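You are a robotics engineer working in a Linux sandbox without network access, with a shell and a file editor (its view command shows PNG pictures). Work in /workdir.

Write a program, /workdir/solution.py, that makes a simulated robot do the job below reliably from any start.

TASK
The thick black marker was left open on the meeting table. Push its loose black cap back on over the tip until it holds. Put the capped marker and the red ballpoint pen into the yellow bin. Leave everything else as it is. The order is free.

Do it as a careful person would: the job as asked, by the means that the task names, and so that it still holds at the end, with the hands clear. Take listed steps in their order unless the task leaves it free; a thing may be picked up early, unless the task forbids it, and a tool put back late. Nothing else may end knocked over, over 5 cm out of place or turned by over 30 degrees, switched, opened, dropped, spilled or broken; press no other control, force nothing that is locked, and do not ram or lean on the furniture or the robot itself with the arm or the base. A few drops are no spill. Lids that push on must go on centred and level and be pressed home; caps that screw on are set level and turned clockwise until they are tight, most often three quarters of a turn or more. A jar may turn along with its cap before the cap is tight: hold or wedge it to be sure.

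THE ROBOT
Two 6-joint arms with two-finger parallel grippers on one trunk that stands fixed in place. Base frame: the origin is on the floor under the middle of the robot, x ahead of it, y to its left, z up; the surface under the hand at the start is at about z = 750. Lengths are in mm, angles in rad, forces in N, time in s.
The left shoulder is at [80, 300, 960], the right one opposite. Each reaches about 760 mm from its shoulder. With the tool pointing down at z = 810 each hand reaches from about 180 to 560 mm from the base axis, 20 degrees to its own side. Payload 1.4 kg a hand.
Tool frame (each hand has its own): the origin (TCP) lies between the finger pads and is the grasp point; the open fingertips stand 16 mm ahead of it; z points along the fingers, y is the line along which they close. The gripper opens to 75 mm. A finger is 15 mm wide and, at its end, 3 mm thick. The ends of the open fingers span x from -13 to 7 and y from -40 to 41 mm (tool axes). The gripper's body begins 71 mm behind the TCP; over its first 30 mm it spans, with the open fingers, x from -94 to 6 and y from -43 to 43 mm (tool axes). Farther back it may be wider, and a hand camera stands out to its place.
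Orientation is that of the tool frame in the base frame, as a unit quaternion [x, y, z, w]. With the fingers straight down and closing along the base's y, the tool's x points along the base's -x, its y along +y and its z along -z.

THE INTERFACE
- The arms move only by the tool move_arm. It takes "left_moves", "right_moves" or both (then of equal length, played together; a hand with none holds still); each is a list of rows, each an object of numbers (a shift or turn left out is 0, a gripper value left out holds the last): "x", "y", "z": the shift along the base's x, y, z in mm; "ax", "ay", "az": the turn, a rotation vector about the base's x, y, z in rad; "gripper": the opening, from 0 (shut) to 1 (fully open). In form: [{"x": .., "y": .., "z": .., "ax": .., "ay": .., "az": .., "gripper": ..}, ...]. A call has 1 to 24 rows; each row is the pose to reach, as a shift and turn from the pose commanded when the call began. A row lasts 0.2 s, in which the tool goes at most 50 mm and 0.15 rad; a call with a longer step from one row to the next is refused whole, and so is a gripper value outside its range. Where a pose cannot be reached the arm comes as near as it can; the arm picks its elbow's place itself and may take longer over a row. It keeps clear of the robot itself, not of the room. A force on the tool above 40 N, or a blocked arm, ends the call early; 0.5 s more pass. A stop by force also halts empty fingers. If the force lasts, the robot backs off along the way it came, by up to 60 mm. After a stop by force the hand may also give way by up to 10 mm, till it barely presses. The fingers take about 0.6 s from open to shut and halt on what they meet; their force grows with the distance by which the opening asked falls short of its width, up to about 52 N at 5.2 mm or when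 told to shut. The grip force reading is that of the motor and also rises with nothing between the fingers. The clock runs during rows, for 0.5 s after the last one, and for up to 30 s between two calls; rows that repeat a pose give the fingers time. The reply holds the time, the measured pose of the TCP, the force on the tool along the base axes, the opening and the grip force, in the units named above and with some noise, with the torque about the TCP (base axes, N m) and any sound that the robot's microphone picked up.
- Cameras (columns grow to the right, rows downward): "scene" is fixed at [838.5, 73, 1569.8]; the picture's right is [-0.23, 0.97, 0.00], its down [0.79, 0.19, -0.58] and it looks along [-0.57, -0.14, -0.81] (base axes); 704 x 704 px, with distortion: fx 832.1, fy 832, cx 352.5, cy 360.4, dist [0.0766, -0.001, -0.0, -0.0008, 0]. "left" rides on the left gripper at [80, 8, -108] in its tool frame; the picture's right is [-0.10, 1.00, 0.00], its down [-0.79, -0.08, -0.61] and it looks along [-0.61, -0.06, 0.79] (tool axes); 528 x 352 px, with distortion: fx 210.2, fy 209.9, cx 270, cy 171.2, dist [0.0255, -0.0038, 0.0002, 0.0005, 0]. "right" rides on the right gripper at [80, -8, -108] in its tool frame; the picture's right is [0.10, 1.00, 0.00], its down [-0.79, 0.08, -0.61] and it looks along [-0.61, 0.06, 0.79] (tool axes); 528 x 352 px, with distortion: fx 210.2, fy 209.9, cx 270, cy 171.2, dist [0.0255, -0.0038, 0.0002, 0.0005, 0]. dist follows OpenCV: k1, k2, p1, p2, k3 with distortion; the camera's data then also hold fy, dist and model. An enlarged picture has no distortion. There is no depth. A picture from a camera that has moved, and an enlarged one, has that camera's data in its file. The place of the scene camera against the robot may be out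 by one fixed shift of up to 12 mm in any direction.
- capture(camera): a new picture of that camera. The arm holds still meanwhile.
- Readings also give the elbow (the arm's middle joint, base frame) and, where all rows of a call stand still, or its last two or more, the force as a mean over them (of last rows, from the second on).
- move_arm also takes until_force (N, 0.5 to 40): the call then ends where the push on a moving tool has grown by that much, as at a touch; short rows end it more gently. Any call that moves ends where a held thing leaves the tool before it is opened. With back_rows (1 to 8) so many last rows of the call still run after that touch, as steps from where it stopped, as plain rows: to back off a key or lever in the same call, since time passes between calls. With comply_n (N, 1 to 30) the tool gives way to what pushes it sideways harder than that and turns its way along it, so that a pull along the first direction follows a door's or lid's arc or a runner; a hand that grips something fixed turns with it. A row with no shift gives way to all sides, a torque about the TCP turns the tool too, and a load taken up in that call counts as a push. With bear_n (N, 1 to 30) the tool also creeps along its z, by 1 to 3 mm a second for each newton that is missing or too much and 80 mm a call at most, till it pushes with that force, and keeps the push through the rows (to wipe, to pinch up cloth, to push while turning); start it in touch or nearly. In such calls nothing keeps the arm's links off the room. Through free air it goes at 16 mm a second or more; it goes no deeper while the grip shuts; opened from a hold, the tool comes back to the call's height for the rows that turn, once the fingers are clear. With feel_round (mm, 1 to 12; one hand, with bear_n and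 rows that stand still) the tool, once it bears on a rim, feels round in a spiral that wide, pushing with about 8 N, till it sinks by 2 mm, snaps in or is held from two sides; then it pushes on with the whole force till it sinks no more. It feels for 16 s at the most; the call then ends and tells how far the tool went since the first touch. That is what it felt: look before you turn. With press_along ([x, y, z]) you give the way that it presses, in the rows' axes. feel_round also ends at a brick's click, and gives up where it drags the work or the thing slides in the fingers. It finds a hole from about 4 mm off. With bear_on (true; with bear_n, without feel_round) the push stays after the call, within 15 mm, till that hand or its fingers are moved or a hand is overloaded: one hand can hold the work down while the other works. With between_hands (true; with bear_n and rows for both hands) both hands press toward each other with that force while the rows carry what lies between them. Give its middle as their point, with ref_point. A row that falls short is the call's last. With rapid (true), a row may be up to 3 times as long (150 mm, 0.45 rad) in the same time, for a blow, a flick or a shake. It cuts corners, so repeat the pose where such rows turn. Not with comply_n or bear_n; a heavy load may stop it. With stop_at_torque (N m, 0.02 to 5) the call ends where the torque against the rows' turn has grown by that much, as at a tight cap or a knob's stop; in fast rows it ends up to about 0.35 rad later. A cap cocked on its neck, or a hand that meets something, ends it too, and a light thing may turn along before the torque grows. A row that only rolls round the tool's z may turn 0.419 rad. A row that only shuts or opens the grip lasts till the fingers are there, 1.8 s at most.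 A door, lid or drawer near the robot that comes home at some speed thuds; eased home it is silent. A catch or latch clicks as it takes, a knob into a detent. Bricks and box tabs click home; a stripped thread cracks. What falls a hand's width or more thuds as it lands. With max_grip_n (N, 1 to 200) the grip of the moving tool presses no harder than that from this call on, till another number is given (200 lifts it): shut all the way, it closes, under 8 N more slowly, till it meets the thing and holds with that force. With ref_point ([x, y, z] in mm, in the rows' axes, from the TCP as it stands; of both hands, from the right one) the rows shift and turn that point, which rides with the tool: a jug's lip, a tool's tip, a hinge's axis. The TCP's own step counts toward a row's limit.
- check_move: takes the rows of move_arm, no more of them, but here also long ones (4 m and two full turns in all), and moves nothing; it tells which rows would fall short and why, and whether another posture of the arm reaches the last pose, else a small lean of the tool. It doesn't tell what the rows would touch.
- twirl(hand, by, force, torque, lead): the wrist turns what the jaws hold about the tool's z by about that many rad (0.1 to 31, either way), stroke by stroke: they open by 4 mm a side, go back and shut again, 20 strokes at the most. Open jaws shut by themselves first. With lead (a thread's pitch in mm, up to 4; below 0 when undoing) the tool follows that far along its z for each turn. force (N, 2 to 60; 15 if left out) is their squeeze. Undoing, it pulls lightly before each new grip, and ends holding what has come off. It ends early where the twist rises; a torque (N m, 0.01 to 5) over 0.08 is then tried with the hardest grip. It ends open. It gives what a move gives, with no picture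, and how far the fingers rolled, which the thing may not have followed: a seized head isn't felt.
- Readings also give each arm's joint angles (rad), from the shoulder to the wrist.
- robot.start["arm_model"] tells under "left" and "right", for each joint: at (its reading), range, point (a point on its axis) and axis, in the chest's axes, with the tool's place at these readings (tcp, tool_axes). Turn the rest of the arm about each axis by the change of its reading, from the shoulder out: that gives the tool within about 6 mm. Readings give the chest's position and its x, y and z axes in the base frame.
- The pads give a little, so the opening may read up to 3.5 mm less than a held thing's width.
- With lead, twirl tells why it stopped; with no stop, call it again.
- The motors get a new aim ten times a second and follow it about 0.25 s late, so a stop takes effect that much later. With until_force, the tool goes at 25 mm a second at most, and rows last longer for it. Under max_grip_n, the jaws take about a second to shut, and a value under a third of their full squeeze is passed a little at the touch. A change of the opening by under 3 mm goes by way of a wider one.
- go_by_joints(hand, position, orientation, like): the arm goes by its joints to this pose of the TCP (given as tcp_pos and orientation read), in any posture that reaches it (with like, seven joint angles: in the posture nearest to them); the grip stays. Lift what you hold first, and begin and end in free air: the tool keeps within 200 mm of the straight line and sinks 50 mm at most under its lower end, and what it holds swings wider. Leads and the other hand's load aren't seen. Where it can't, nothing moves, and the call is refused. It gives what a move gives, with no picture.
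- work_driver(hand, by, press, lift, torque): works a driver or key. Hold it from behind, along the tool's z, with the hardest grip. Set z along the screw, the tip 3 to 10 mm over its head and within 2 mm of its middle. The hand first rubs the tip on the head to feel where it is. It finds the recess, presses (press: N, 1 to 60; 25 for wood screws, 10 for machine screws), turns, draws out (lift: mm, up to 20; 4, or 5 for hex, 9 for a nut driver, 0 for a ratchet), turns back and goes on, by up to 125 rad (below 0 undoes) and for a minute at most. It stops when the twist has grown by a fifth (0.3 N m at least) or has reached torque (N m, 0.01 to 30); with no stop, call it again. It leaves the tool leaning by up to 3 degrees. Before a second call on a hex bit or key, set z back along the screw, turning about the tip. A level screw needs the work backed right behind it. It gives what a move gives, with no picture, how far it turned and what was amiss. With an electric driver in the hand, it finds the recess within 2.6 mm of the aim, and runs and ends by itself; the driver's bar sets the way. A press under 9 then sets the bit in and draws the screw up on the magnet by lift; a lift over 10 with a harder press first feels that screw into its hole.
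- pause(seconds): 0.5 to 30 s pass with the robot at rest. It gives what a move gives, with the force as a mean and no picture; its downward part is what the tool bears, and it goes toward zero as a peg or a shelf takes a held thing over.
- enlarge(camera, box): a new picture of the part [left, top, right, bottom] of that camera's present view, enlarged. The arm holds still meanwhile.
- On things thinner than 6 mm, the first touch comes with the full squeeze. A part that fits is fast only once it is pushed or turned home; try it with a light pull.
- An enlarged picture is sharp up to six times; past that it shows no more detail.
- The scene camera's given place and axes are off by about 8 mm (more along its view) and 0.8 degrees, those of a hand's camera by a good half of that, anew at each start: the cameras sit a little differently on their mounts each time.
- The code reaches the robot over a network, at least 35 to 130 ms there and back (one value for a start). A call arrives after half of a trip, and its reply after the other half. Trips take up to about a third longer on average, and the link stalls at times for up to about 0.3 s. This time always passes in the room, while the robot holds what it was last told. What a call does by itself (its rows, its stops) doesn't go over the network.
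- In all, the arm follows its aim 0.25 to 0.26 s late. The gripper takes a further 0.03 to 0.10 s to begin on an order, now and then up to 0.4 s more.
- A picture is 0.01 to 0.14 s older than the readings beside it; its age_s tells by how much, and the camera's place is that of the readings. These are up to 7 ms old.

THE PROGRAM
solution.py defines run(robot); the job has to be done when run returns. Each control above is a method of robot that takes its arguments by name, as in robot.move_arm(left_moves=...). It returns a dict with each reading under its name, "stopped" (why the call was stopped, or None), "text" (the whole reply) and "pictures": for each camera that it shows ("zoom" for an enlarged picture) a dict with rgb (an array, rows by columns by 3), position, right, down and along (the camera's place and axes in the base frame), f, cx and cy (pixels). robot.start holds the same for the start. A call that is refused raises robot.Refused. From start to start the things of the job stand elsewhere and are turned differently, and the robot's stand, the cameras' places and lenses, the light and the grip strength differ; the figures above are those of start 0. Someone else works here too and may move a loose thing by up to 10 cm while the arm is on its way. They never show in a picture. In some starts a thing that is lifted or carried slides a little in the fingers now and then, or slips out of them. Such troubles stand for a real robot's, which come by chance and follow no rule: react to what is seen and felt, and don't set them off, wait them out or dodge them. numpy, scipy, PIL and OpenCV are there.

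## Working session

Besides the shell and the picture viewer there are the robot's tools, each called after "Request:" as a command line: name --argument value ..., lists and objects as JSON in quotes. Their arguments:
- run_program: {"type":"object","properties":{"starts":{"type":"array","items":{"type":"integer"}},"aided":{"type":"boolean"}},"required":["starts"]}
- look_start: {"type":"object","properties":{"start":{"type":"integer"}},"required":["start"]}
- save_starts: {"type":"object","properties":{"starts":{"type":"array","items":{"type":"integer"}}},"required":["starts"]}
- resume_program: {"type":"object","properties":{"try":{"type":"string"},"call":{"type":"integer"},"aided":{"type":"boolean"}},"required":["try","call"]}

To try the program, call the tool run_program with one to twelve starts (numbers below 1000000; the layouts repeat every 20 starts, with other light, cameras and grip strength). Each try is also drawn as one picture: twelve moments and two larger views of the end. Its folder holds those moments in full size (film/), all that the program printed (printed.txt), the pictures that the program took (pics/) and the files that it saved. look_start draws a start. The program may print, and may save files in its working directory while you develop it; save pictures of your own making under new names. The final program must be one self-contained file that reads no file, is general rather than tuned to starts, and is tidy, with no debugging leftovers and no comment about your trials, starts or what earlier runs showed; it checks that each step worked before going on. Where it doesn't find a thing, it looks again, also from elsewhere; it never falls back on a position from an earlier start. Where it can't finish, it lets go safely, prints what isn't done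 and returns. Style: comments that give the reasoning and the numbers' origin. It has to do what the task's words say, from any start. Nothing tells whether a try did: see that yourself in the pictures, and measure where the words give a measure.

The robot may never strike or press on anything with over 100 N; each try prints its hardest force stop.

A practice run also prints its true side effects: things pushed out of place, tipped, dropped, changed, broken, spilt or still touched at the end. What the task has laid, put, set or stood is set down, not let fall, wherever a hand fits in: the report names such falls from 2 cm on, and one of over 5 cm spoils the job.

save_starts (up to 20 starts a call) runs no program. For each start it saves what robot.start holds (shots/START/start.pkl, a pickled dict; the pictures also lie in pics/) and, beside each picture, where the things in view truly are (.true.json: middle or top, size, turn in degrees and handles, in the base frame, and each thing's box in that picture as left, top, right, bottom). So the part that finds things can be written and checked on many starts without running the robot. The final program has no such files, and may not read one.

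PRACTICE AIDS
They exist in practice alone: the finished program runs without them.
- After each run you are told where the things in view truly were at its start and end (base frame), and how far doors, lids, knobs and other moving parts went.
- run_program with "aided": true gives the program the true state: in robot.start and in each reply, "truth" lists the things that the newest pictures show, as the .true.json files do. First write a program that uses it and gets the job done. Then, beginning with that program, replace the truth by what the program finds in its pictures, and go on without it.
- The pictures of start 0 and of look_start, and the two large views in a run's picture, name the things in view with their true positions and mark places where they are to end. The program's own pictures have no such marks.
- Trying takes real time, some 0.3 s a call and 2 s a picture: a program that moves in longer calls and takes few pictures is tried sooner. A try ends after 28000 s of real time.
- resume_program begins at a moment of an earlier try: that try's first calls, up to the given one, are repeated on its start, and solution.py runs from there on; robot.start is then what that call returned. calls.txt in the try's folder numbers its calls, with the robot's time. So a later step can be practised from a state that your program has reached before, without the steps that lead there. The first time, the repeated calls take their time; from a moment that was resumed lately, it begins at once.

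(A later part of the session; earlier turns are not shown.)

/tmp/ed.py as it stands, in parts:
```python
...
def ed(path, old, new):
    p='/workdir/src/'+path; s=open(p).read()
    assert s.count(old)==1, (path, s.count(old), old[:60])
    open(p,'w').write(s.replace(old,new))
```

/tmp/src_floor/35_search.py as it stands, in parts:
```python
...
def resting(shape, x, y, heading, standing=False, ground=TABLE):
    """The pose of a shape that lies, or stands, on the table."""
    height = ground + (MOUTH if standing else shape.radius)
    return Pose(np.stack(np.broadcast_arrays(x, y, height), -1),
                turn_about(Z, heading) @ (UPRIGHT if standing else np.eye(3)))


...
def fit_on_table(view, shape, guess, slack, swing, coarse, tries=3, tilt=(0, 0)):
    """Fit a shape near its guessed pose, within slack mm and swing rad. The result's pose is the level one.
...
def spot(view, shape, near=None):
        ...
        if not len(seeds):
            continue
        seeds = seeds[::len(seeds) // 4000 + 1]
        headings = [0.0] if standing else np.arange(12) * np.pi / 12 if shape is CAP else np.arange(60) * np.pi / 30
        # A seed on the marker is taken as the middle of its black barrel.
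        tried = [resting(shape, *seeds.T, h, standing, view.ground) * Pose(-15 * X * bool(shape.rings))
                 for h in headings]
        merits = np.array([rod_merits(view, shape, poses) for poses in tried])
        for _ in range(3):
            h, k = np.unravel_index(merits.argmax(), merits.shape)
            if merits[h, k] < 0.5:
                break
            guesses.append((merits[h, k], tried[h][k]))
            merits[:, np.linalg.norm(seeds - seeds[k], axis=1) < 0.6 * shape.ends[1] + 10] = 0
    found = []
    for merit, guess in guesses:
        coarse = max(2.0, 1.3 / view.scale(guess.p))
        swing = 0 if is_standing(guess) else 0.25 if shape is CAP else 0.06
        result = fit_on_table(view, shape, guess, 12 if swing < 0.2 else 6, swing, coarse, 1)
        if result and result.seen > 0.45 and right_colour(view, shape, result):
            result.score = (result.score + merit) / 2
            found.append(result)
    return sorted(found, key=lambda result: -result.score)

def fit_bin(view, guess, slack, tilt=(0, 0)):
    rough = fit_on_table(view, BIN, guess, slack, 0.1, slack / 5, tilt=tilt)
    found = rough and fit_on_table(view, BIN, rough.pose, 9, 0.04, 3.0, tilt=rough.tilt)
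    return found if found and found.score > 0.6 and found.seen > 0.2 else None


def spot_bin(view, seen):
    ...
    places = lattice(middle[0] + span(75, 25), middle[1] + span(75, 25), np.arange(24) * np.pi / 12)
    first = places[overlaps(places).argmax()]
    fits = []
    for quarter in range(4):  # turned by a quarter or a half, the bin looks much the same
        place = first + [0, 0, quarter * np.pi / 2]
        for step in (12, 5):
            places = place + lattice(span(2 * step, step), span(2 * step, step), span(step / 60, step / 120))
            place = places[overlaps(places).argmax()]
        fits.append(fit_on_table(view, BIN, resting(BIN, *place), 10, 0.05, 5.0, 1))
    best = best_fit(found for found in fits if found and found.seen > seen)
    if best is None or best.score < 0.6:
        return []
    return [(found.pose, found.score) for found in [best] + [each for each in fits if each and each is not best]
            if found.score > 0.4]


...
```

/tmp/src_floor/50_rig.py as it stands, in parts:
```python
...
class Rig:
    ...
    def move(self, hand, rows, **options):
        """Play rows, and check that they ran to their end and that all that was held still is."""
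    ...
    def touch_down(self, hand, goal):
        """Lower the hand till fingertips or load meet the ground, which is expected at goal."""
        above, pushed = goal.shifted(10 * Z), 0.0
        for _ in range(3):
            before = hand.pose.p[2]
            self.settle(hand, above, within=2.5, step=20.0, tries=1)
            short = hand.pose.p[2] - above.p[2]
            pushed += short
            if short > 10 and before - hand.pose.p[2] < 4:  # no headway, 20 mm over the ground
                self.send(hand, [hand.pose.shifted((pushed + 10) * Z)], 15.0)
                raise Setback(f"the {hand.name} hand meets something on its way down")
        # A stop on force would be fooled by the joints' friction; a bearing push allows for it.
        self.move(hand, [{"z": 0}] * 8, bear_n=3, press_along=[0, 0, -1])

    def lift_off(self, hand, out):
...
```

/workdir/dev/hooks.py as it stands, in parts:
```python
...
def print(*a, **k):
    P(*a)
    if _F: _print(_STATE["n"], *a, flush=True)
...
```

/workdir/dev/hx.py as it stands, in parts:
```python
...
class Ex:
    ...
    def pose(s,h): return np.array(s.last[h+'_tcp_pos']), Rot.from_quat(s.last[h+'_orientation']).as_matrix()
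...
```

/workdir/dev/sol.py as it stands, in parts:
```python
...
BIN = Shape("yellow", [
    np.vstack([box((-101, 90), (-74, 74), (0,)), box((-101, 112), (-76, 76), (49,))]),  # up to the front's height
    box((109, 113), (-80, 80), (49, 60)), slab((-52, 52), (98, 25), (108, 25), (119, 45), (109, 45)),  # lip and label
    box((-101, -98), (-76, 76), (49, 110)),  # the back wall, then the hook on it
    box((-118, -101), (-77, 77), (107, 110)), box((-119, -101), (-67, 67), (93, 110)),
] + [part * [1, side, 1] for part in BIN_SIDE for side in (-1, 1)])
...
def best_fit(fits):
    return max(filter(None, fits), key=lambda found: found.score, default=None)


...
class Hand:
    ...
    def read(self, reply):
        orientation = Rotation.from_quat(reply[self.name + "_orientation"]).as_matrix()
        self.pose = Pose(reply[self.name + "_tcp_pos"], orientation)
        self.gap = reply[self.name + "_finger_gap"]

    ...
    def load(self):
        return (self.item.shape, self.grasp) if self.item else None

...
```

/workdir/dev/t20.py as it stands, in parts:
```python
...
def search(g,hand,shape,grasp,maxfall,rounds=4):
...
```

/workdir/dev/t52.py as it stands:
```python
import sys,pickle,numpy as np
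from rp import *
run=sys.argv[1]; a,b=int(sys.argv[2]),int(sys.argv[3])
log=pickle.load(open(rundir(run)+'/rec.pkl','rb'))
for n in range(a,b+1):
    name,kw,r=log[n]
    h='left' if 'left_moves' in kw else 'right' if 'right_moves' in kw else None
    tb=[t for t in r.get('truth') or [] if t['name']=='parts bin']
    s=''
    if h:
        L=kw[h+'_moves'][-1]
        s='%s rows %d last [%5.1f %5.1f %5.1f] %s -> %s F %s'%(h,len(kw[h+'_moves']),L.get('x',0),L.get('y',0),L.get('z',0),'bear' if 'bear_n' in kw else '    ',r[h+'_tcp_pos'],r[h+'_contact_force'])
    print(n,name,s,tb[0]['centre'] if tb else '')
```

```bash
cd /workdir && grep -v "fit_on_table\|fit_in_air\|  spot " runs/035_start15/log.txt | cut -c1-210 | awk '$1>=32 && $1<=90'; cd dev; python t52.py 035_start15 55 75
```

```text
 32   54.0 DRAGGED [458. -82. 750.] [ 23.  68.  26. 133.]
 32   54.0 recover
 32   54.0 put_away pen
 32   54.0 find pen
 34   54.0 overlook [ 359. -231.  755.]
 35   58.2   -> travel right [378.0 -271.8 856.3] hd119 lean15 off 4.6
 37   58.2   -> confirm True [374.5 -237.1 751.6] hd19 el0 TRUE [374.0, -237.0, 755.0] yaw -70.0 tilt 90
 37   58.2 pick pen right grasp [-34.2 0.0 28.8] hd180 el25 lim 13
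 39   72.7   -> travel right [335.6 -250.3 818.1] hd-159 lean24 off 2.3
 41   72.7   -> track 0.89 [377.2 -235.5 754.3] hd20 el0 TRUE [374.0, -237.0, 755.0] yaw -70.0 tilt 90
 43   74.5   -> track 0.88 [375.3 -236.8 756.0] hd19 el0 TRUE [374.0, -237.0, 755.0] yaw -70.0 tilt 90
 47   79.7   -> touch_down [340.6 -250.0 777.0] hd-160 lean26 vs goal [5.9 1.5 9.4] F [-1.9, -0.2, 6.6]
 49   83.2   -> shut right 12.0
 51   84.9   -> check_grasp right True grasp [-27.5 0.5 50.6] hd178 el41 held [370.9 -239.0 790.8] hd21 el-18 TRUE [374.0, -240.0, 812.0] yaw 106.0 tilt 90
 51   84.9 put_away pen
 51   84.9    place_in_bin right [18.7 -30.6 24.9] hd-25 el-11 room 11.1
 52   91.6   -> travel right [358.6 -80.2 939.9] hd178 lean31 off 3.0
 54   91.6   -> check_grasp right True grasp [-27.9 1.2 51.3] hd177 el41 held [409.3 -81.7 910.9] hd0 el-10 TRUE [410.0, -89.0, 932.0] yaw 6.0 tilt 81
 55   91.6   -> measure_bin True [462.6 -72.7 754.9] hd24 el0 tilt [1.6 0.  0. ] TRUE [461.0, -81.0, 805.0] yaw 24.0 tilt 0
 59   99.6   -> touch_down [448.0 -87.3 801.5] hd177 lean30 vs goal [ 5.8  3.8 -8.3] F [-1.3, 0.7, 2.6]
 59   99.6 let_go right [-79.   7. 135.]
 60  100.8   -> grip right 25.9
 60  100.8 lift_off right [-79.   7. 135.]
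 63  105.4   -> lift_off [370.8 -78.5 938.6] hd177 lean31
 63  105.4   -> let_go [370.8 -78.5 938.6] hd177 lean31
 63  105.4 put_away pen
 63  105.4 find pen
 63  105.4 overlook [498. -88. 750.]
 64  107.5   -> travel right [487.4 -89.6 911.0] hd-165 lean12 off 2.8
 66  107.5   -> confirm True [484.3 -94.7 758.0] hd-14 el0 TRUE [480.0, -99.0, 761.0] yaw -105.0 tilt 90
 66  107.5 put_cap_on
 66  107.5 find marker
 67  110.7   -> travel right [395.6 -303.4 881.4] hd-179 lean0 off 4.1
 69  110.7 overlook [312. 112. 758.]
 70  113.9   -> travel left [350.4 135.9 858.8] hd-149 lean15 off 2.7
 72  113.9   -> confirm True [314.2 103.4 759.1] hd-66 el0 TRUE [319.0, 102.0, 758.0] yaw -97.0 tilt 90
 72  113.9 pick marker left grasp [-2.0 0.0 7.6] hd180 el0 lim 99
 73  120.3   -> travel left [316.2 103.2 822.1] hd113 lean1 off 3.4
 75  120.3   -> track 0.93 [321.8 111.9 753.4] hd-66 el0 TRUE [319.0, 102.0, 758.0] yaw -97.0 tilt 90
 77  122.5   -> track 0.82 [323.3 110.8 752.1] hd-65 el0 TRUE [319.0, 102.0, 758.0] yaw -97.0 tilt 90
 79  125.8   -> touch_down [323.3 112.4 766.4] hd113 lean0 vs goal [ 0.8 -0.2  6.7] F [-0.6, 0.0, 6.1]
 81  129.7   -> shut left 15.8
 83  131.4   -> check_grasp left True grasp [-2.7 0.4 13.6] hd179 el1 held [322.1 109.1 802.2] hd-65 el0 TRUE [317.0, 101.0, 809.0] yaw 24.0 tilt 90
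 83  131.4 lay_down left .
 84  134.3   -> travel left [321.7 243.4 827.7] hd79 lean1 off 1.9
 86  134.3   -> check_grasp left True grasp [-2.7 0.4 13.4] hd179 el0 held [321.7 240.2 814.4] hd-100 el0 TRUE [322.0, 238.0, 823.0] yaw -8.0 tilt 91
 88  138.2   -> touch_down [318.8 243.5 764.7] hd79 lean0 vs goal [-1.2  0.5 -7.1] F [-0.4, -0.8, 2.0]
 88  138.2 let_go left [ 0.  0. 55.]
 89  139.1   -> grip left 29.5
 89  139.1 lift_off left [ 0.  0. 55.]
55 capture  [461.0, -81.0, 805.0]
56 move_arm right rows 2 last [  5.3  -4.0   8.7]      -> [362.2, -86.8, 943.7] F [-3.2, -3.0, -1.7] [461.0, -81.0, 805.0]
57 move_arm right rows 5 last [ 38.6  -2.0 -70.2]      -> [403.7, -87.6, 877.8] F [-1.5, 0.7, 2.1] [461.0, -81.0, 805.0]
58 move_arm right rows 5 last [ 43.5  -0.4 -53.4]      -> [443.2, -90.1, 820.6] F [-4.9, -1.9, 0.8] [461.0, -81.0, 805.0]
59 move_arm right rows 8 last [  0.0   0.0   0.0] bear -> [448.0, -87.3, 801.5] F [-1.3, 0.7, 2.6] [461.0, -81.0, 805.0]
60 move_arm right rows 2 last [  0.0   0.0   0.0]      -> [448.8, -87.1, 801.7] F [-0.6, -0.1, 1.9] [461.0, -81.0, 805.0]
61 move_arm right rows 3 last [ -0.6  -0.3  14.3]      -> [442.5, -90.2, 802.4] F [2.1, 1.8, -2.5] [461.0, -81.0, 805.0]
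62 move_arm right rows 3 last [  0.6   0.4   9.9]      -> [443.6, -90.7, 811.5] F [3.2, 2.8, -3.2] [461.0, -81.0, 805.0]
63 move_arm right rows 9 last [-74.6  11.6 125.5]      -> [370.8, -78.5, 938.6] F [0.4, 0.1, -2.6] [461.0, -81.0, 805.0]
64 move_arm right rows 7 last [116.1 -13.5 -37.9]      -> [487.4, -89.6, 911.0] F [-11.4, -5.5, -3.0] [461.0, -81.0, 805.0]
65 capture  [461.0, -81.0, 805.0]
66 enlarge  [461.0, -81.0, 805.0]
67 move_arm right rows 10 last [-92.4 -213.5 -23.9]      -> [395.6, -303.4, 881.4] F [3.5, 0.6, 0.2] [461.0, -81.0, 805.0]
68 capture  [461.0, -81.0, 805.0]
69 capture  [461.0, -81.0, 805.0]
70 move_arm left rows 8 last [-45.1 -167.9 -34.9]      -> [350.4, 135.9, 858.8] F [-4.5, 3.3, 1.6] [461.0, -81.0, 805.0]
71 capture  [461.0, -81.0, 805.0]
72 enlarge  [461.0, -81.0, 805.0]
73 move_arm left rows 21 last [-31.5 -32.7 -31.3]      -> [316.2, 103.2, 822.1] F [3.7, -1.3, -0.4] [461.0, -81.0, 805.0]
74 capture  [461.0, -81.0, 805.0]
75 enlarge  [461.0, -81.0, 805.0]
```

```bash
cd /workdir && grep -v "  spot " runs/035_start77/log.txt | cut -c1-210 | awk '$1>=205 && $1<=222'; echo;  grep -v "  spot " runs/035_start17/log.txt | cut -c1-210 | awk '$1>=150 && $1<=166'; for s in 17 37 57 77 11 18; do grep "way_for_bin\|draw_bin_from" runs/035_start$s/log.txt | cut -c1-150; done
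```

```text
206  352.4         fit_on_table black (-68, 75.0) 0.87/0.83 [354.4 239.8 753.5] hd-100 el0 v [ 1.1  0.1  2.  -0.1  1.7 -0.4]
206  352.4   -> track 0.87 [354.4 239.8 753.5] hd-100 el0 TRUE [356.0, 241.0, 759.0] yaw -8.0 tilt 90
208  355.9   -> touch_down [364.3 291.2 765.9] hd80 lean0 vs goal [ 0.3 -1.7  4.8] F [-1.6, 0.9, 5.7]
210  360.5   -> shut left 15.8
212  362.3         fit_in_air black (-68, 75.0) 0.89/0.56 [355.1 239.3 805.3] hd-99 el-1 v [ 2.2  0.3  0.9 -0.3  0.1]
212  362.3         fit_in_air black (-68, 75.0) 0.89/0.56 [355.2 239.7 805.6] hd-99 el-2 v [1.7 0.3 1.7 0.3 0.1]
212  362.3   -> check_grasp left True grasp [-53.8 0.4 12.7] hd179 el1 held [355.1 239.3 805.3] hd-99 el-1 TRUE [354.0, 240.0, 812.0] yaw -11.0 tilt 90
212  362.3 put_away marker
212  362.3    place_in_bin left [-9.6 -23.1 16.8] hd-4 el0 room 20.0
213  370.2   -> travel left [445.1 57.6 910.5] hd-178 lean8 off 2.4
214  370.2         fit_on_table yellow (0, 0) 0.74/0.41 [493.2 52.5 748.9] hd5 el0 v [-14.7   2.4   0.6  -0.3  -0.3   0.2]
214  370.2 Setback: the bin has been moved.
214  370.2 recover
214  370.2 find_bin
215  373.5   -> travel left [392.6 299.8 882.2] hd-179 lean1 off 5.8
216  373.5         fit_on_table yellow (0, 0) 0.70/0.67 [508.0 47.9 749.7] hd6 el0 v [-5.2 -5.  -0.3 -2.1  0.2 -0. ]
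216  373.5         fit_on_table yellow (0, 0) 0.16/0.74 [478.8 53.5 750.5] hd121 el0 v [-7.4 -8.4  0.5  0.4 -0.1  0.2]
216  373.5         fit_on_table yellow (0, 0) 0.47/0.71 [483.3 48.0 749.3] hd-173 el0 v [-2.9  0.2 -0.7 -3.2 -0.1 -0. ]
216  373.5         fit_on_table yellow (0, 0) 0.47/0.77 [473.3 55.1 750.4] hd-83 el0 v [-12.9   9.2   0.4   7.9   0.1   0.1]
216  373.5 overlook [508.  48. 810.] 190.0
217  379.0   -> travel right [504.5 -128.2 976.5] hd89 lean42 off 4.0
218  379.0         fit_on_table yellow (0, 0) 0.74/0.63 [498.6 43.8 753.1] hd6 el0 v [-9.3 -4.1  3.4 -0.1  3.8 -3.2]
218  379.0         fit_on_table yellow (0, 0) 0.73/0.63 [496.8 45.7 754.2] hd5 el0 v [-1.8  2.   1.  -0.1  3.3 -3.8]
218  379.0         fit_on_table yellow (0, 0) 0.73/0.63 [498.8 46.6 755.3] hd5 el0 v [-9.1 -1.3  5.6 -0.2  3.  -3.2]
218  379.0         fit_on_table yellow (0, 0) 0.73/0.63 [497.1 48.0 756.1] hd5 el0 v [-1.7  1.4  0.7 -0.1  2.6 -3.8]
218  379.0         fit_on_table yellow (0, 0) 0.98/0.63 [476.6 44.2 754.4] hd-173 el0 v [-6.6 -3.8  5.1  0.2  2.9 -1.5]
218  379.0         fit_on_table yellow (0, 0) 0.98/0.63 [475.9 44.5 755.5] hd-173 el0 v [-0.7  0.4  1.1 -0.1  2.7 -1.7]
218  379.0         fit_on_table yellow (0, 0) 0.98/0.64 [479.5 46.9 755.0] hd-173 el0 v [-3.8 -1.1  5.7  0.2  2.2 -0.6]
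218  379.0         fit_on_table yellow (0, 0) 0.98/0.64 [477.8 46.8 756.1] hd-173 el0 v [-1.7 -0.1  1.1 -0.1  2.2 -1.1]
218  379.0         fit_on_table yellow (0, 0) 0.50/0.52 [456.9 75.0 750.0] hd-83 el0 v [-16.4  19.9  -0.3  -0.4   2.8  -2.2]
218  379.0         fit_on_table yellow (0, 0) 0.50/0.52 [455.0 76.6 749.9] hd-83 el0 v [-1.8  1.6 -0.1  0.   2.4 -2.6]
218  379.0         fit_on_table yellow (0, 0) 0.51/0.54 [455.6 87.4 750.0] hd-82 el0 v [-17.7  32.4  -0.4   0.4  -0.8  -0.8]
218  379.0         fit_on_table yellow (0, 0) 0.51/0.54 [454.0 88.9 749.8] hd-82 el0 v [-1.7  1.5 -0.2 -0.1 -1.1 -1.2]
218  379.0   -> measure_bin True [477.8 46.8 756.1] hd-173 el0 tilt [ 2.2 -1.1  0. ] TRUE [475.0, 47.0, 805.0] yaw -173.0 tilt 0
218  379.0         fit_on_table yellow (0, 0) 0.87/0.78 [447.6 43.0 751.7] hd-173 el0 v [-30.2  -3.8  -4.5   0.3   0.1  -0.2]
218  379.0         fit_on_table yellow (0, 0) 0.91/0.78 [446.5 39.8 751.2] hd-173 el0 v [-1.  -3.2 -0.5 -0.1  0.3 -0.3]
219  386.3   -> travel right [400.5 -299.2 883.4] hd-179 lean0 off 1.2
220  386.3         fit_on_table yellow (0, 0) 0.84/0.79 [450.1 44.9 746.7] hd-173 el0 v [ 0.7  1.6 -1.  -0.1 -0.1  0.2]
220  386.3   -> find_bin [477.8 46.8 756.1] hd-173 el0 TRUE [475.0, 47.0, 805.0] yaw -173.0 tilt 0
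220  386.3 put_away marker
220  386.3    place_in_bin left [-2.8 10.3 16.0] hd-177 el0 room 19.9
221  390.7   -> travel left [423.3 50.1 919.3] hd-171 lean5 off 1.3
222  390.7         fit_on_table yellow (0, 0) 0.77/0.70 [481.0 48.6 756.6] hd-173 el0 v [ 3.2  1.7  0.5 -0.2 -0.   0.3]

151  284.6         fit_on_table black (-21, 21.0) 0.52/1.00 [672.8 -116.6 760.1] hd-179 el0 v [-0.9 -0.3  0.4 -0.2  0.3 -1.6]
151  284.6         fit_on_table black (-21, 21.0) 0.49/1.00 [661.1 -104.1 760.3] hd89 el0 v [-0.3 -0.8  0.5  0.1  1.2 -0.5]
151  284.6         fit_on_table black (-21, 21.0) 0.48/1.00 [651.7 -114.3 771.7] hd0 el-90 v [-4.3 -1.9 -0.5 -0.  -0.5 -8.2]
151  284.6         fit_on_table black (-21, 21.0) 0.43/1.00 [660.6 -114.9 770.5] hd0 el-90 v [ 0.1 -1.7 -0.5 -0.   1.  -0.3]
151  284.6         fit_on_table black (-21, 21.0) 0.50/1.00 [672.8 -116.6 760.0] hd0 el0 v [-0.9 -0.3  0.3 -0.1  0.4 -1.5]
151  284.6         fit_on_table black (-21, 21.0) 0.51/1.00 [661.1 -103.5 760.1] hd-90 el0 v [-0.2 -0.2  0.3  0.1  1.1 -0.5]
151  284.6   -> confirm False None TRUE [301.0, 0.0, 771.0] yaw -90.0 tilt 0
152  284.6         fit_on_table black (-21, 21.0) 0.53/1.00 [673.3 -116.3 759.9] hd-179 el0 v [-1.7 -1.2  0.7 -0.2  0.1 -1.2]
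152  284.6         fit_on_table black (-21, 21.0) 0.52/1.00 [672.1 -116.7 760.1] hd-179 el0 v [-1.1 -0.4  0.4 -0.2  0.3 -2.1]
152  284.6         fit_on_table black (-21, 21.0) 0.57/0.85 [661.2 -103.9 760.1] hd89 el0 v [-0.2 -0.6  0.1  0.1  1.  -0.4]
152  284.6         fit_on_table black (-21, 21.0) 0.47/1.00 [651.3 -113.8 770.7] hd0 el-90 v [-0.8 -2.1 -0.8 -0.  -0.7 -8.7]
152  284.6         fit_on_table black (-21, 21.0) 0.52/1.00 [672.3 -116.6 760.3] hd-179 el0 v [-1.  -0.3  0.4 -0.2  0.2 -2. ]
152  284.6         fit_on_table black (-21, 21.0) 0.52/1.00 [674.2 -115.9 759.8] hd-179 el0 v [-0.8 -0.7  0.5  0.  -0.  -0.7]
152  284.6         fit_on_table black (-21, 21.0) 0.50/1.00 [672.2 -116.6 759.9] hd0 el0 v [-1.1 -0.3  0.2 -0.2  0.3 -1.9]
152  284.6         fit_on_table black (-21, 21.0) 0.57/0.88 [661.1 -103.6 760.3] hd-90 el0 v [-0.3 -0.3  0.3  0.1  1.1 -0.5]
152  284.6         fit_on_table black (-21, 21.0) 0.50/1.00 [672.3 -116.5 760.1] hd0 el0 v [-1.  -0.2  0.2 -0.1  0.2 -1.8]
152  284.6         fit_on_table black (-21, 21.0) 0.50/1.00 [674.1 -115.7 759.4] hd0 el0 v [-0.9 -0.6  0.2  0.1 -0.  -0.6]
152  284.6   -> confirm False None TRUE [301.0, 0.0, 771.0] yaw -90.0 tilt 0
153  284.6         fit_on_table black (-21, 21.0) 0.49/1.00 [661.4 -103.7 760.0] hd89 el0 v [-0.4 -2.2  0.8  0.   0.9 -0.2]
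153  284.6         fit_on_table black (-21, 21.0) 0.53/1.00 [673.3 -116.4 759.8] hd-179 el0 v [-0.6 -0.2  0.3 -0.1  0.3 -1.2]
153  284.6         fit_on_table black (-21, 21.0) 0.49/1.00 [661.4 -103.4 759.8] hd89 el0 v [-0.2 -0.6  0.4  0.1  0.8 -0.3]
153  284.6         fit_on_table black (-21, 21.0) 0.44/1.00 [661.6 -114.2 770.4] hd0 el-90 v [ 0.4 -1.4 -0.6 -0.   0.4 -0.7]
153  284.6         fit_on_table black (-21, 21.0) 0.49/1.00 [661.3 -104.2 760.2] hd89 el0 v [-0.1 -0.5  0.2  0.1  1.2 -0.3]
153  284.6         fit_on_table black (-21, 21.0) 0.49/1.00 [661.9 -102.2 759.2] hd89 el0 v [ 0.1 -0.7  0.  -0.1  0.1 -0.1]
153  284.6         fit_on_table black (-21, 21.0) 0.50/1.00 [673.2 -116.5 759.9] hd0 el0 v [-0.8 -0.3  0.4 -0.1  0.3 -1.2]
153  284.6         fit_on_table black (-21, 21.0) 0.51/1.00 [661.4 -102.9 759.6] hd-90 el0 v [-0.2 -0.1  0.1  0.1  0.8 -0.4]
153  284.6         fit_on_table black (-21, 21.0) 0.51/1.00 [661.2 -103.8 760.2] hd-90 el0 v [-0.2 -0.1  0.2  0.1  1.2 -0.3]
153  284.6         fit_on_table black (-21, 21.0) 0.50/1.00 [661.8 -102.1 759.6] hd-90 el0 v [-0.1 -0.6  0.4 -0.   0.3 -0.1]
153  284.6   -> confirm False None TRUE [301.0, 0.0, 771.0] yaw -90.0 tilt 0
153  284.6 overlook [350.   0. 750.]
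154  293.0   -> travel right [382.8 -118.4 853.2] hd105 lean41 off 2.7
156  293.0         fit_on_table black (-21, 21.0) 0.92/1.00 [286.6 29.1 757.6] hd125 el0 v [-0.4  0.1  0.6  0.  -3.4 -2.8]
156  293.0         fit_on_table black (-21, 21.0) 0.92/1.00 [293.1 11.4 769.1] hd0 el-90 v [-2.3  2.5  0.5  0.  -0.2 -3.9]
156  293.0         fit_on_table black (-21, 21.0) 0.92/1.00 [295.3 8.9 769.0] hd0 el-90 v [-8.7 10.8 -4.1  0.   0.4 -3.2]
156  293.0         fit_on_table black (-21, 21.0) 0.85/1.00 [303.4 -0.7 782.7] hd0 el-90 v [ 0.8 -4.3  5.7 -0.   1.  -2.3]
156  293.0         fit_on_table black (-21, 21.0) 0.92/1.00 [286.9 28.8 757.9] hd-53 el0 v [-0.  -0.1  0.8  1.1 -3.3 -2.4]
156  293.0   -> confirm True [295.3 8.9 769.0] hd0 el-90 TRUE [301.0, 0.0, 771.0] yaw -90.0 tilt 0
156  293.0 draw_bin_from cap
156  293.0    way_for_bin [33.0 0.0 0.0]
158  302.0   -> travel right [409.3 -25.8 916.2] hd-174 lean10 off 2.4
159  302.0         fit_on_table yellow (0, 0) 0.97/0.71 [418.5 68.3 748.9] hd-173 el0 v [-12.6  12.3  -3.   -0.1  -0.4  -0.4]
159  302.0 Setback: the bin has been moved.
159  302.0 recover
159  302.0 find_bin
160  305.3   -> travel right [398.2 -296.4 881.9] hd-179 lean0 off 3.3
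161  305.3         fit_on_table yellow (0, 0) 0.94/1.00 [423.1 68.5 746.9] hd-173 el0 v [-10.   14.4  -3.1   0.5  -0.4  -0.2]
161  305.3         fit_on_table yellow (0, 0) 0.28/1.00 [448.2 36.0 750.1] hd-98 el0 v [  3.2 -11.2   0.1  -4.8  -0.2   0. ]
161  305.3         fit_on_table yellow (0, 0) 0.47/1.00 [422.3 70.6 746.8] hd5 el0 v [-15.8  11.5  -3.2  -2.2  -0.5  -0.4]
161  305.3         fit_on_table yellow (0, 0) 0.49/1.00 [431.9 66.5 749.6] hd96 el0 v [-8.2  0.3 -0.4  5.2 -0.2  0. ]
161  305.3 overlook [423.  69. 807.] 190.0
162  310.8   -> travel right [459.9 -69.9 932.9] hd103 lean41 off 2.2
163  310.8         fit_on_table yellow (0, 0) 0.96/0.64 [443.9 44.5 754.7] hd-174 el0 v [ 20.8 -24.    7.9  -0.6   2.2  -1.2]
163  310.8         fit_on_table yellow (0, 0) 0.96/0.63 [443.1 45.6 756.0] hd-174 el0 v [-0.8  1.2  1.3 -0.1  1.7 -1.5]
163  310.8         fit_on_table yellow (0, 0) 0.94/0.65 [447.8 45.4 754.0] hd-174 el0 v [ 24.7 -23.1   7.2  -0.6   1.8   0.3]
163  310.8         fit_on_table yellow (0, 0) 0.96/0.64 [445.4 45.6 755.0] hd-174 el0 v [-2.3  0.2  1.  -0.1  1.7 -0.6]
163  310.8         fit_on_table yellow (0, 0) 0.79/0.69 [463.7 38.2 747.1] hd6 el0 v [ 41.4 -32.4   0.3   0.9   5.3  -5.5]
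163  310.8         fit_on_table yellow (0, 0) 0.80/0.69 [461.3 38.1 746.6] hd6 el0 v [-2.4 -0.1 -0.5  0.   5.5 -6.3]
163  310.8         fit_on_table yellow (0, 0) 0.73/0.65 [471.5 46.2 753.9] hd5 el0 v [ 49.2 -24.4   7.1  -0.3   2.6  -2.7]
163  310.8         fit_on_table yellow (0, 0) 0.72/0.65 [470.7 47.4 754.5] hd5 el0 v [-0.8  1.2  0.6 -0.1  2.2 -3.1]
163  310.8         fit_on_table yellow (0, 0) 0.58/0.55 [426.9 73.4 749.7] hd95 el0 v [-5.   6.9  0.1 -1.   2.7 -3.1]
163  310.8         fit_on_table yellow (0, 0) 0.65/0.61 [424.8 76.6 749.8] hd95 el0 v [-2.1  3.3  0.1  0.5  0.5 -3. ]
163  310.8         fit_on_table yellow (0, 0) 0.65/0.61 [430.8 77.6 749.5] hd96 el0 v [-1.1 11.1 -0.2 -0.1 -0.   0.1]
163  310.8         fit_on_table yellow (0, 0) 0.65/0.61 [430.7 77.6 749.3] hd96 el0 v [-0.1  0.  -0.1  0.  -0.   0.1]
163  310.8   -> measure_bin True [443.1 45.6 756.0] hd-174 el0 tilt [ 1.7 -1.5  0. ] TRUE [444.0, 41.0, 805.0] yaw -174.0 tilt 0
163  310.8         fit_on_table yellow (0, 0) 0.95/1.00 [423.5 72.3 752.4] hd-173 el0 v [-19.5  26.7  -3.6   0.7  -0.8  -0.2]
163  310.8         fit_on_table yellow (0, 0) 0.92/1.00 [420.2 78.1 750.8] hd-173 el0 v [-3.4  5.7 -1.5 -0.1 -1.  -0.3]
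164  318.0   -> travel right [399.6 -297.1 883.3] hd179 lean0 off 1.3
165  318.0         fit_on_table yellow (0, 0) 0.92/1.00 [425.2 64.2 737.5] hd-173 el0 v [ 0.2  1.8 -0.7 -0.  -0.1  0. ]
165  318.0   -> find_bin [443.1 45.6 756.0] hd-174 el0 TRUE [444.0, 41.0, 805.0] yaw -174.0 tilt 0
165  318.0 put_cap_on
165  318.0 find cap
165  318.0 overlook [295.   9. 750.]
166  322.2   -> travel right [290.0 8.0 862.7] hd-179 lean12 off 2.4
156  293.0 draw_bin_from cap
156  293.0    way_for_bin [33.0 0.0 0.0]
168  322.2 draw_bin_from cap
168  322.2    way_for_bin [33.0 0.0 0.0]
185  361.9   -> draw_bin_from [459.6 59.8 753.2] hd-173 el0 TRUE [472.0, 46.0, 805.0] yaw -172.0 tilt 0
114  181.8 draw_bin_from cap
114  181.8    way_for_bin [33.0 0.0 0.0]
130  217.3   -> draw_bin_from [475.2 50.2 757.1] hd-175 el0 TRUE [476.0, 50.0, 805.0] yaw -174.0 tilt 0
155  256.2 draw_bin_from cap
155  256.2    way_for_bin [33.0 0.0 0.0]
171  290.2   -> draw_bin_from [490.0 2.7 758.9] hd-174 el0 TRUE [488.0, 1.0, 805.0] yaw -173.0 tilt 0
127  199.8 draw_bin_from cap
127  199.8    way_for_bin [33.0 0.0 0.0]
143  236.7   -> draw_bin_from [507.9 50.1 748.2] hd5 el0 TRUE [475.0, 47.0, 805.0] yaw -173.0 tilt 0
141  253.0 draw_bin_from cap
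141  253.0    way_for_bin [31.9 -8.5 0.0]
158  290.6   -> draw_bin_from [480.5 -77.0 748.6] hd-8 el0 TRUE [484.0, -84.0, 805.0] yaw -9.0 tilt 0
134  263.5 draw_bin_from cap
134  263.5    way_for_bin [31.9 8.5 0.0]
149  297.7   -> draw_bin_from [477.1 -41.9 760.3] hd8 el0 TRUE [482.0, -44.0, 805.0] yaw 8.0 tilt 0
```

```bash
cd /workdir && grep -v "  spot " runs/035_start77/log.txt | cut -c1-210 | awk '$1>=138 && $1<=143'; grep -v "  spot " runs/035_start15/log.txt | cut -c1-210 | awk '$1>=50 && $1<=54'; cat > dev/t56.py <<'EOF'
import glob,pickle,numpy as np
D=[]
for f in sorted(glob.glob('/workdir/runs/*/rec.pkl')):
    run=f.split('/')[3]
    if int(run[:3])<20: continue
    log=pickle.load(open(f,'rb'))
    for n,(name,kw,r) in enumerate(log):
        if name=='move_arm' and kw.get('bear_n')==3:
            h='left' if 'left_moves' in kw else 'right'
            D.append((log[n-1][2][h+'_tcp_pos'][2]-r[h+'_tcp_pos'][2] if h+'_tcp_pos' in log[n-1][2] else np.nan,r[h+'_tcp_pos'][2],r[h+'_contact_force'][2],r['time']-log[n-1][2]['time'],run,n))
D.sort(key=lambda d:-d[0] if d[0]==d[0] else 0)
print(len(D),np.nanpercentile([d[0] for d in D],[5,25,50,75,90,95,99]))
for d in D[:25]: print('%.1f z %.1f F %.1f dt %.1f'%d[:4],d[4:])
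print(pickle.load(open('/workdir/runs/035_start15/rec.pkl','rb'))[59][2]['text'][:600])
EOF
python dev/t56.py
```

```text
138  224.1   -> travel right [401.8 -297.8 885.0] hd-179 lean1 off 2.8
139  224.1         fit_on_table yellow (0, 0) 0.69/0.67 [523.7 45.2 749.4] hd6 el0 v [-1.7 -5.3 -0.6 -2.   0.2 -0.1]
139  224.1         fit_on_table yellow (0, 0) 0.17/0.74 [494.2 50.0 750.4] hd121 el0 v [-9.2 -2.5  0.4  0.1 -0.   0.2]
139  224.1         fit_on_table yellow (0, 0) 0.47/0.71 [499.6 45.5 749.0] hd-173 el0 v [-3.8 -0.  -1.  -3.2 -0.1 -0.1]
139  224.1         fit_on_table yellow (0, 0) 0.46/0.77 [491.0 53.3 750.5] hd-83 el0 v [-12.4   7.8   0.5   7.9   0.1   0.2]
139  224.1 overlook [524.  45. 809.] 190.0
140  229.5   -> travel right [523.5 -68.4 963.9] hd89 lean29 off 1.3
141  229.5         fit_on_table yellow (0, 0) 0.89/0.65 [507.0 50.2 748.2] hd5 el0 v [-16.7   5.   -1.2  -0.4   3.8  -1.4]
141  229.5         fit_on_table yellow (0, 0) 0.89/0.64 [507.9 50.1 748.2] hd5 el0 v [ 0.9 -0.1  0.1 -0.   3.9 -1.1]
141  229.5         fit_on_table yellow (0, 0) 0.87/0.59 [509.3 52.8 750.0] hd6 el0 v [-14.3   7.6   0.6  -0.2   3.1  -0.6]
141  229.5         fit_on_table yellow (0, 0) 0.88/0.64 [510.1 50.4 748.9] hd5 el0 v [ 0.7 -2.4 -1.1 -0.2  3.8 -0.4]
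141  229.5         fit_on_table yellow (0, 0) 0.94/0.61 [482.9 47.0 753.2] hd-174 el0 v [-16.7   1.5   4.2  -0.4   3.9  -0.2]
141  229.5         fit_on_table yellow (0, 0) 0.94/0.61 [483.0 47.2 753.4] hd-174 el0 v [ 0.2  0.2  0.2 -0.   3.8 -0.1]
141  229.5         fit_on_table yellow (0, 0) 0.98/0.58 [491.7 53.1 751.4] hd-173 el0 v [-7.9  7.6  2.5  0.1  2.2  2.8]
141  229.5         fit_on_table yellow (0, 0) 0.97/0.58 [492.9 53.3 751.0] hd-173 el0 v [ 1.3  0.2 -0.4 -0.   2.1  3.2]
141  229.5         fit_on_table yellow (0, 0) 0.51/0.41 [461.1 89.8 750.3] hd-84 el0 v [-29.9  36.5  -0.2  -0.8   3.2  -2.6]
141  229.5         fit_on_table yellow (0, 0) 0.51/0.41 [460.8 90.0 750.2] hd-84 el0 v [-0.2  0.2 -0.1 -0.1  3.2 -2.6]
141  229.5         fit_on_table yellow (0, 0) 0.52/0.42 [465.2 97.5 750.2] hd-83 el0 v [-25.8  44.1  -0.3   0.    0.5   0. ]
141  229.5         fit_on_table yellow (0, 0) 0.52/0.42 [465.2 96.9 750.1] hd-83 el0 v [ 0.  -0.5 -0.2 -0.   0.6 -0. ]
141  229.5   -> measure_bin True [507.9 50.1 748.2] hd5 el0 tilt [ 3.9 -1.1  0. ] TRUE [475.0, 47.0, 805.0] yaw -173.0 tilt 0
141  229.5         fit_on_table yellow (0, 0) 0.69/0.67 [523.7 43.4 748.3] hd6 el0 v [15.9 -6.6  0.   0.4  0.4 -0. ]
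141  229.5         fit_on_table yellow (0, 0) 0.68/0.67 [524.5 42.6 748.6] hd6 el0 v [ 0.8 -0.9  0.3 -0.1  0.5  0. ]
142  236.7   -> travel right [397.4 -298.9 882.7] hd-179 lean1 off 2.8
143  236.7         fit_on_table yellow (0, 0) 0.68/0.67 [522.6 45.3 746.9] hd6 el0 v [-1.6 -2.1 -0.3  0.   0.1 -0. ]
143  236.7   -> find_bin [507.9 50.1 748.2] hd5 el0 TRUE [475.0, 47.0, 805.0] yaw -173.0 tilt 0
143  236.7   -> draw_bin_from [507.9 50.1 748.2] hd5 el0 TRUE [475.0, 47.0, 805.0] yaw -173.0 tilt 0
143  236.7 put_cap_on
143  236.7 find cap
143  236.7 overlook [299.  18. 750.]
 51   84.9         fit_in_air red (-74, 65) 0.26/0.78 [362.9 -243.2 803.9] hd19 el-2 v [ 0.2 -0.9  0.1 -0.3  0.3]
 51   84.9         fit_in_air red (-74, 65) 0.85/0.84 [370.9 -239.0 790.8] hd21 el-18 v [11.  -0.3 -3.7 16.   1.4]
 51   84.9   -> check_grasp right True grasp [-27.5 0.5 50.6] hd178 el41 held [370.9 -239.0 790.8] hd21 el-18 TRUE [374.0, -240.0, 812.0] yaw 106.0 tilt 90
 51   84.9 put_away pen
 51   84.9    place_in_bin right [18.7 -30.6 24.9] hd-25 el-11 room 11.1
 52   91.6   -> travel right [358.6 -80.2 939.9] hd178 lean31 off 3.0
 53   91.6         fit_on_table yellow (0, 0) 0.89/0.94 [462.5 -69.6 750.0] hd23 el0 v [ 6.1  1.9 -1.4  0.9  0.   0.2]
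 54   91.6         fit_in_air red (-74, 65) 0.74/0.88 [409.3 -81.7 910.9] hd0 el-10 v [ 0.8  0.1 -0.3 -0.   0.6]
 54   91.6         fit_in_air red (-74, 65) 0.71/1.00 [404.7 -80.5 900.2] hd0 el-19 v [-1.3  0.6 -3.7  9.5  1.6]
 54   91.6   -> check_grasp right True grasp [-27.9 1.2 51.3] hd177 el41 held [409.3 -81.7 910.9] hd0 el-10 TRUE [410.0, -89.0, 932.0] yaw 6.0 tilt 81
902 [ 2.305  5.7    8.3   11.3   13.6   14.9   17.896]
21.7 z 770.9 F 2.9 dt 2.2 ('026_start0', 72)
20.4 z 763.1 F 3.7 dt 2.2 ('022_start47', 183)
19.1 z 801.5 F 2.6 dt 2.1 ('035_start15', 59)
19.0 z 776.4 F 2.8 dt 2.3 ('034_start77', 329)
18.8 z 763.9 F 2.0 dt 2.2 ('025_start135', 61)
18.4 z 781.4 F 2.9 dt 2.1 ('027_start170', 31)
18.1 z 764.9 F 4.0 dt 2.2 ('028_start18', 182)
17.9 z 763.9 F 4.0 dt 2.2 ('026_start4', 43)
17.9 z 776.2 F 4.9 dt 2.2 ('028_start11', 126)
17.9 z 777.7 F 5.6 dt 2.2 ('034_start10', 125)
17.5 z 781.9 F 3.0 dt 2.2 ('026_start9', 70)
17.5 z 763.9 F 5.7 dt 2.2 ('027_start161', 67)
17.2 z 765.6 F 1.7 dt 2.2 ('025_start144', 69)
17.0 z 764.4 F 5.1 dt 2.2 ('023_start101', 63)
17.0 z 767.6 F 6.9 dt 2.2 ('034_start77', 305)
16.9 z 764.3 F 6.0 dt 2.2 ('025_start141', 65)
16.8 z 764.8 F 8.7 dt 2.3 ('035_start18', 212)
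16.7 z 764.4 F 5.9 dt 2.2 ('023_start104', 61)
16.7 z 793.4 F 2.1 dt 2.1 ('023_start107', 31)
16.7 z 767.4 F 3.8 dt 2.3 ('024_start113', 125)
16.7 z 763.6 F 5.1 dt 2.2 ('034_start17', 147)
16.6 z 763.9 F 2.6 dt 2.1 ('029_start57', 154)
16.6 z 767.2 F 2.9 dt 2.3 ('034_start77', 194)
16.4 z 778.8 F 1.8 dt 2.2 ('020_start38', 187)
16.4 z 766.2 F 6.0 dt 2.2 ('025_start138', 61)
time: 99.6
left_tcp_pos: [393.5, 302.8, 890.8]
left_orientation: [-0.001, 1.0, 0.002, -0.008]
left_contact_force: [0.1, -0.6, 0.1]
left_mean force: [-0.1, 0.0, -0.18]
left_moment: [-0.01, 0.0, 0.0]
left_finger_gap: 75.2
left_gripper_force: 0.1
left_joint angles: [-0.005, 0.463, 0.0, 1.613, 1.08, 1.576, -0.003]
left_elbow: [196.6, 301.0, 1194.4]
right_tcp_pos: [448.0, -87.3, 801.5]
right_orientation: [0.018, 0.963, 0.0, 0.267]
right_contact_force: [-1.3, 0.7, 2.6]
right_mean force: [-1.74, -0.34, 2.6]
right_moment: [-0.06, 0.05, -0.05]
right_finger_gap: 12.0
right_gripper_force: 58.2
right_join
```

```bash
cd /workdir && cat > dev/t57.py <<'EOF'
import glob,re,numpy as np
out=[]
for f in sorted(glob.glob('/workdir/runs/*/log.txt')):
    run=f.split('/')[3]
    if int(run[:3])<22: continue
    L=open(f).read().splitlines()
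    for i,l in enumerate(L):
        if '-> shut' not in l: continue
        j=i+1; fits=[]
        while j<len(L) and 'fit_in_air' in L[j]:
            m=re.search(r'fit_in_air (\w+) \((.*?)\) ([\d.]+)/([\d.]+) .* v \[(.*)\]',L[j]); j+=1
            if m: fits.append((m.group(2),float(m.group(3)),[float(x) for x in m.group(5).split()]))
        if not fits or j>=len(L) or 'check_grasp' not in L[j]: continue
        m=re.search(r'held \[.*?\] hd(-?\d+) el(-?\d+)',L[j]); t=re.search(r'tilt (\d+)',L[j])
        td=re.search(r'vs goal \[(.*?)\]',L[i-1]); 
        if not td: continue
        out.append((run,L[j].split()[0],fits[0][0],fits[0][1],fits[-1][1],fits[-1][2],int(m.group(2)),t and int(t.group(1))-90,float(td.group(1).split()[2])))
print(len(out))
for k in sorted({o[2] for o in out}):
    s=[o for o in out if o[2]==k]
    print(k,len(s),'narrow',np.percentile([o[3] for o in s],[2,10,50]).round(2),'|el|',np.percentile([abs(o[6]) for o in s],[50,90,98,100]),'dz',np.percentile([o[8] for o in s],[2,10,50,90,98]))
for o in out:
    if abs(o[6])>6 or o[3]<0.55: print(o)
EOF
python dev/t57.py
```

```text
358
-21, 21.0 16 narrow [0.77 0.79 0.88] |el| [ 0.  10.5 28.5 33. ] dz [ 0.83  1.75  5.2   8.9  11.5 ]
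-68, 68.0 196 narrow [0.88 0.91 0.96] |el| [1.  3.  3.1 4. ] dz [0.49 2.   4.3  6.7  7.71]
-68, 75.0 66 narrow [0.78 0.86 0.91] |el| [1.  3.  4.7 5. ] dz [-1.5 -0.3  2.5  5.7  9.2]
-74, 65 80 narrow [0.79 0.82 0.86] |el| [ 1.  2.  3. 18.] dz [-3.726 -2.11  -0.45   2.31   4.624]
('022_start42', '297', '-21, 21.0', 0.87, 0.95, [-2.6, -0.1, 1.7, -31.2, 0.2], -33, 0, 0.9)
('022_start59', '125', '-21, 21.0', 0.89, 0.94, [-0.6, -0.5, 1.9, 17.2, 0.3], 18, 0, 3.9)
('035_start15', '51', '-74, 65', 0.26, 0.85, [11.0, -0.3, -3.7, 16.0, 1.4], -18, 0, 9.4)
```

```bash
cd /workdir && cat > /tmp/e4.py <<'EOF'
import sys,re; sys.path.insert(0,'/tmp')
from ed import ed
ed('50_rig.py','''        # A stop on force would be fooled by the joints' friction; a bearing push allows for it.
        self.move(hand, [{"z": 0}] * 8, bear_n=3, press_along=[0, 0, -1])
''','''        for _ in range(3):
            before = hand.pose.p[2]
            # A stop on force would be fooled by the joints' friction; a bearing push allows for it.
            self.move(hand, [{"z": 0}] * 8, bear_n=3, press_along=[0, 0, -1])
            if before - hand.pose.p[2] < 15:  # through free air it goes about 20 mm
                break
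''')
ed('35_search.py','''def fit_bin(view, guess, slack, tilt=(0, 0)):''','''def fit_bin(view, guess, slack, tilt=(0, 0), least=0.6):''')
ed('35_search.py','''found.score > 0.6 and found.seen > 0.2 else None''','''found.score > least and found.seen > 0.2 else None''')
ed('35_search.py','''        fits.append(fit_on_table(view, BIN, resting(BIN, *place), 10, 0.05, 5.0, 1))
    best = best_fit(found for found in fits if found and found.seen > seen)
    if best is None or best.score < 0.6:
        return []
    return [(found.pose, found.score) for found in [best] + [each for each in fits if each and each is not best]
            if found.score > 0.4]
''','''        fits.append(fit_bin(view, resting(BIN, *place), 40, least=0.4))
    fits = sorted((found for found in fits if found and found.seen > seen), key=lambda found: -found.score)
    return [(found.pose, found.score) for found in fits if fits[0].score > max(0.6, found.score - 1e-9)]
''')
ed('35_search.py','''    return [(found.pose, found.score) for found in fits if fits[0].score > max(0.6, found.score - 1e-9)]
''','''    return [(found.pose, found.score) for found in fits] if fits and fits[0].score > 0.6 else []
''')
EOF
python /tmp/e4.py; bash dev/build.sh; python dev/lint.py; cat dev/dv.py | head -40
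```

```text
unused def run
from sol import *
import pickle,glob,json
def G(im,gm=0.55): return np.ascontiguousarray((255*(np.asarray(im)/255.)**gm).astype(np.uint8))
def draw(im,view,shape,pose,col=(255,0,0),sp=1.5):
    P,n=outline(view,shape,pose,sp); uv=view.project(pose(P))
    for u,ok in zip(uv,view.shows(uv)):
        if abs(u).max()<5000: cv2.circle(im,(int(round(u[0])),int(round(u[1]))),0 if im.shape[1]<600 and view.scale(pose.p)<3 else 1,col if ok else (0,0,255),-1)
def save(ims,cols,w=None,out='/workdir/pics/a.png'):
    w=w or ims[0].shape[1]; ims=[cv2.resize(i,(w,int(i.shape[0]*w/i.shape[1])),interpolation=cv2.INTER_AREA) for i in ims]; rows=[]
    for k in range(0,len(ims),cols):
        r=ims[k:k+cols]; h=max(i.shape[0] for i in r); R=np.zeros((h,w*cols,3),np.uint8)
        for j,i in enumerate(r): R[:i.shape[0],j*w:(j+1)*w]=i
        rows.append(R)
    cv2.imwrite(out,np.vstack(rows)[...,::-1])
def loadpic(f):
    p=json.load(open(f[:-4]+'.json')); p['rgb']=cv2.imread(f)[...,::-1]; return p
def toolpose(pic,h):
    A=np.array([pic[k] for k in ('right','down','along')]); R=Rotation.from_matrix(A.T@np.array(CAMERA_AXES[h])).as_matrix()
    return Pose(np.array(pic['position'])-R@CAMERA_AT[h],R)
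def level(heading): return np.stack([np.cos(heading), np.sin(heading), 0.0 * heading], -1)
```

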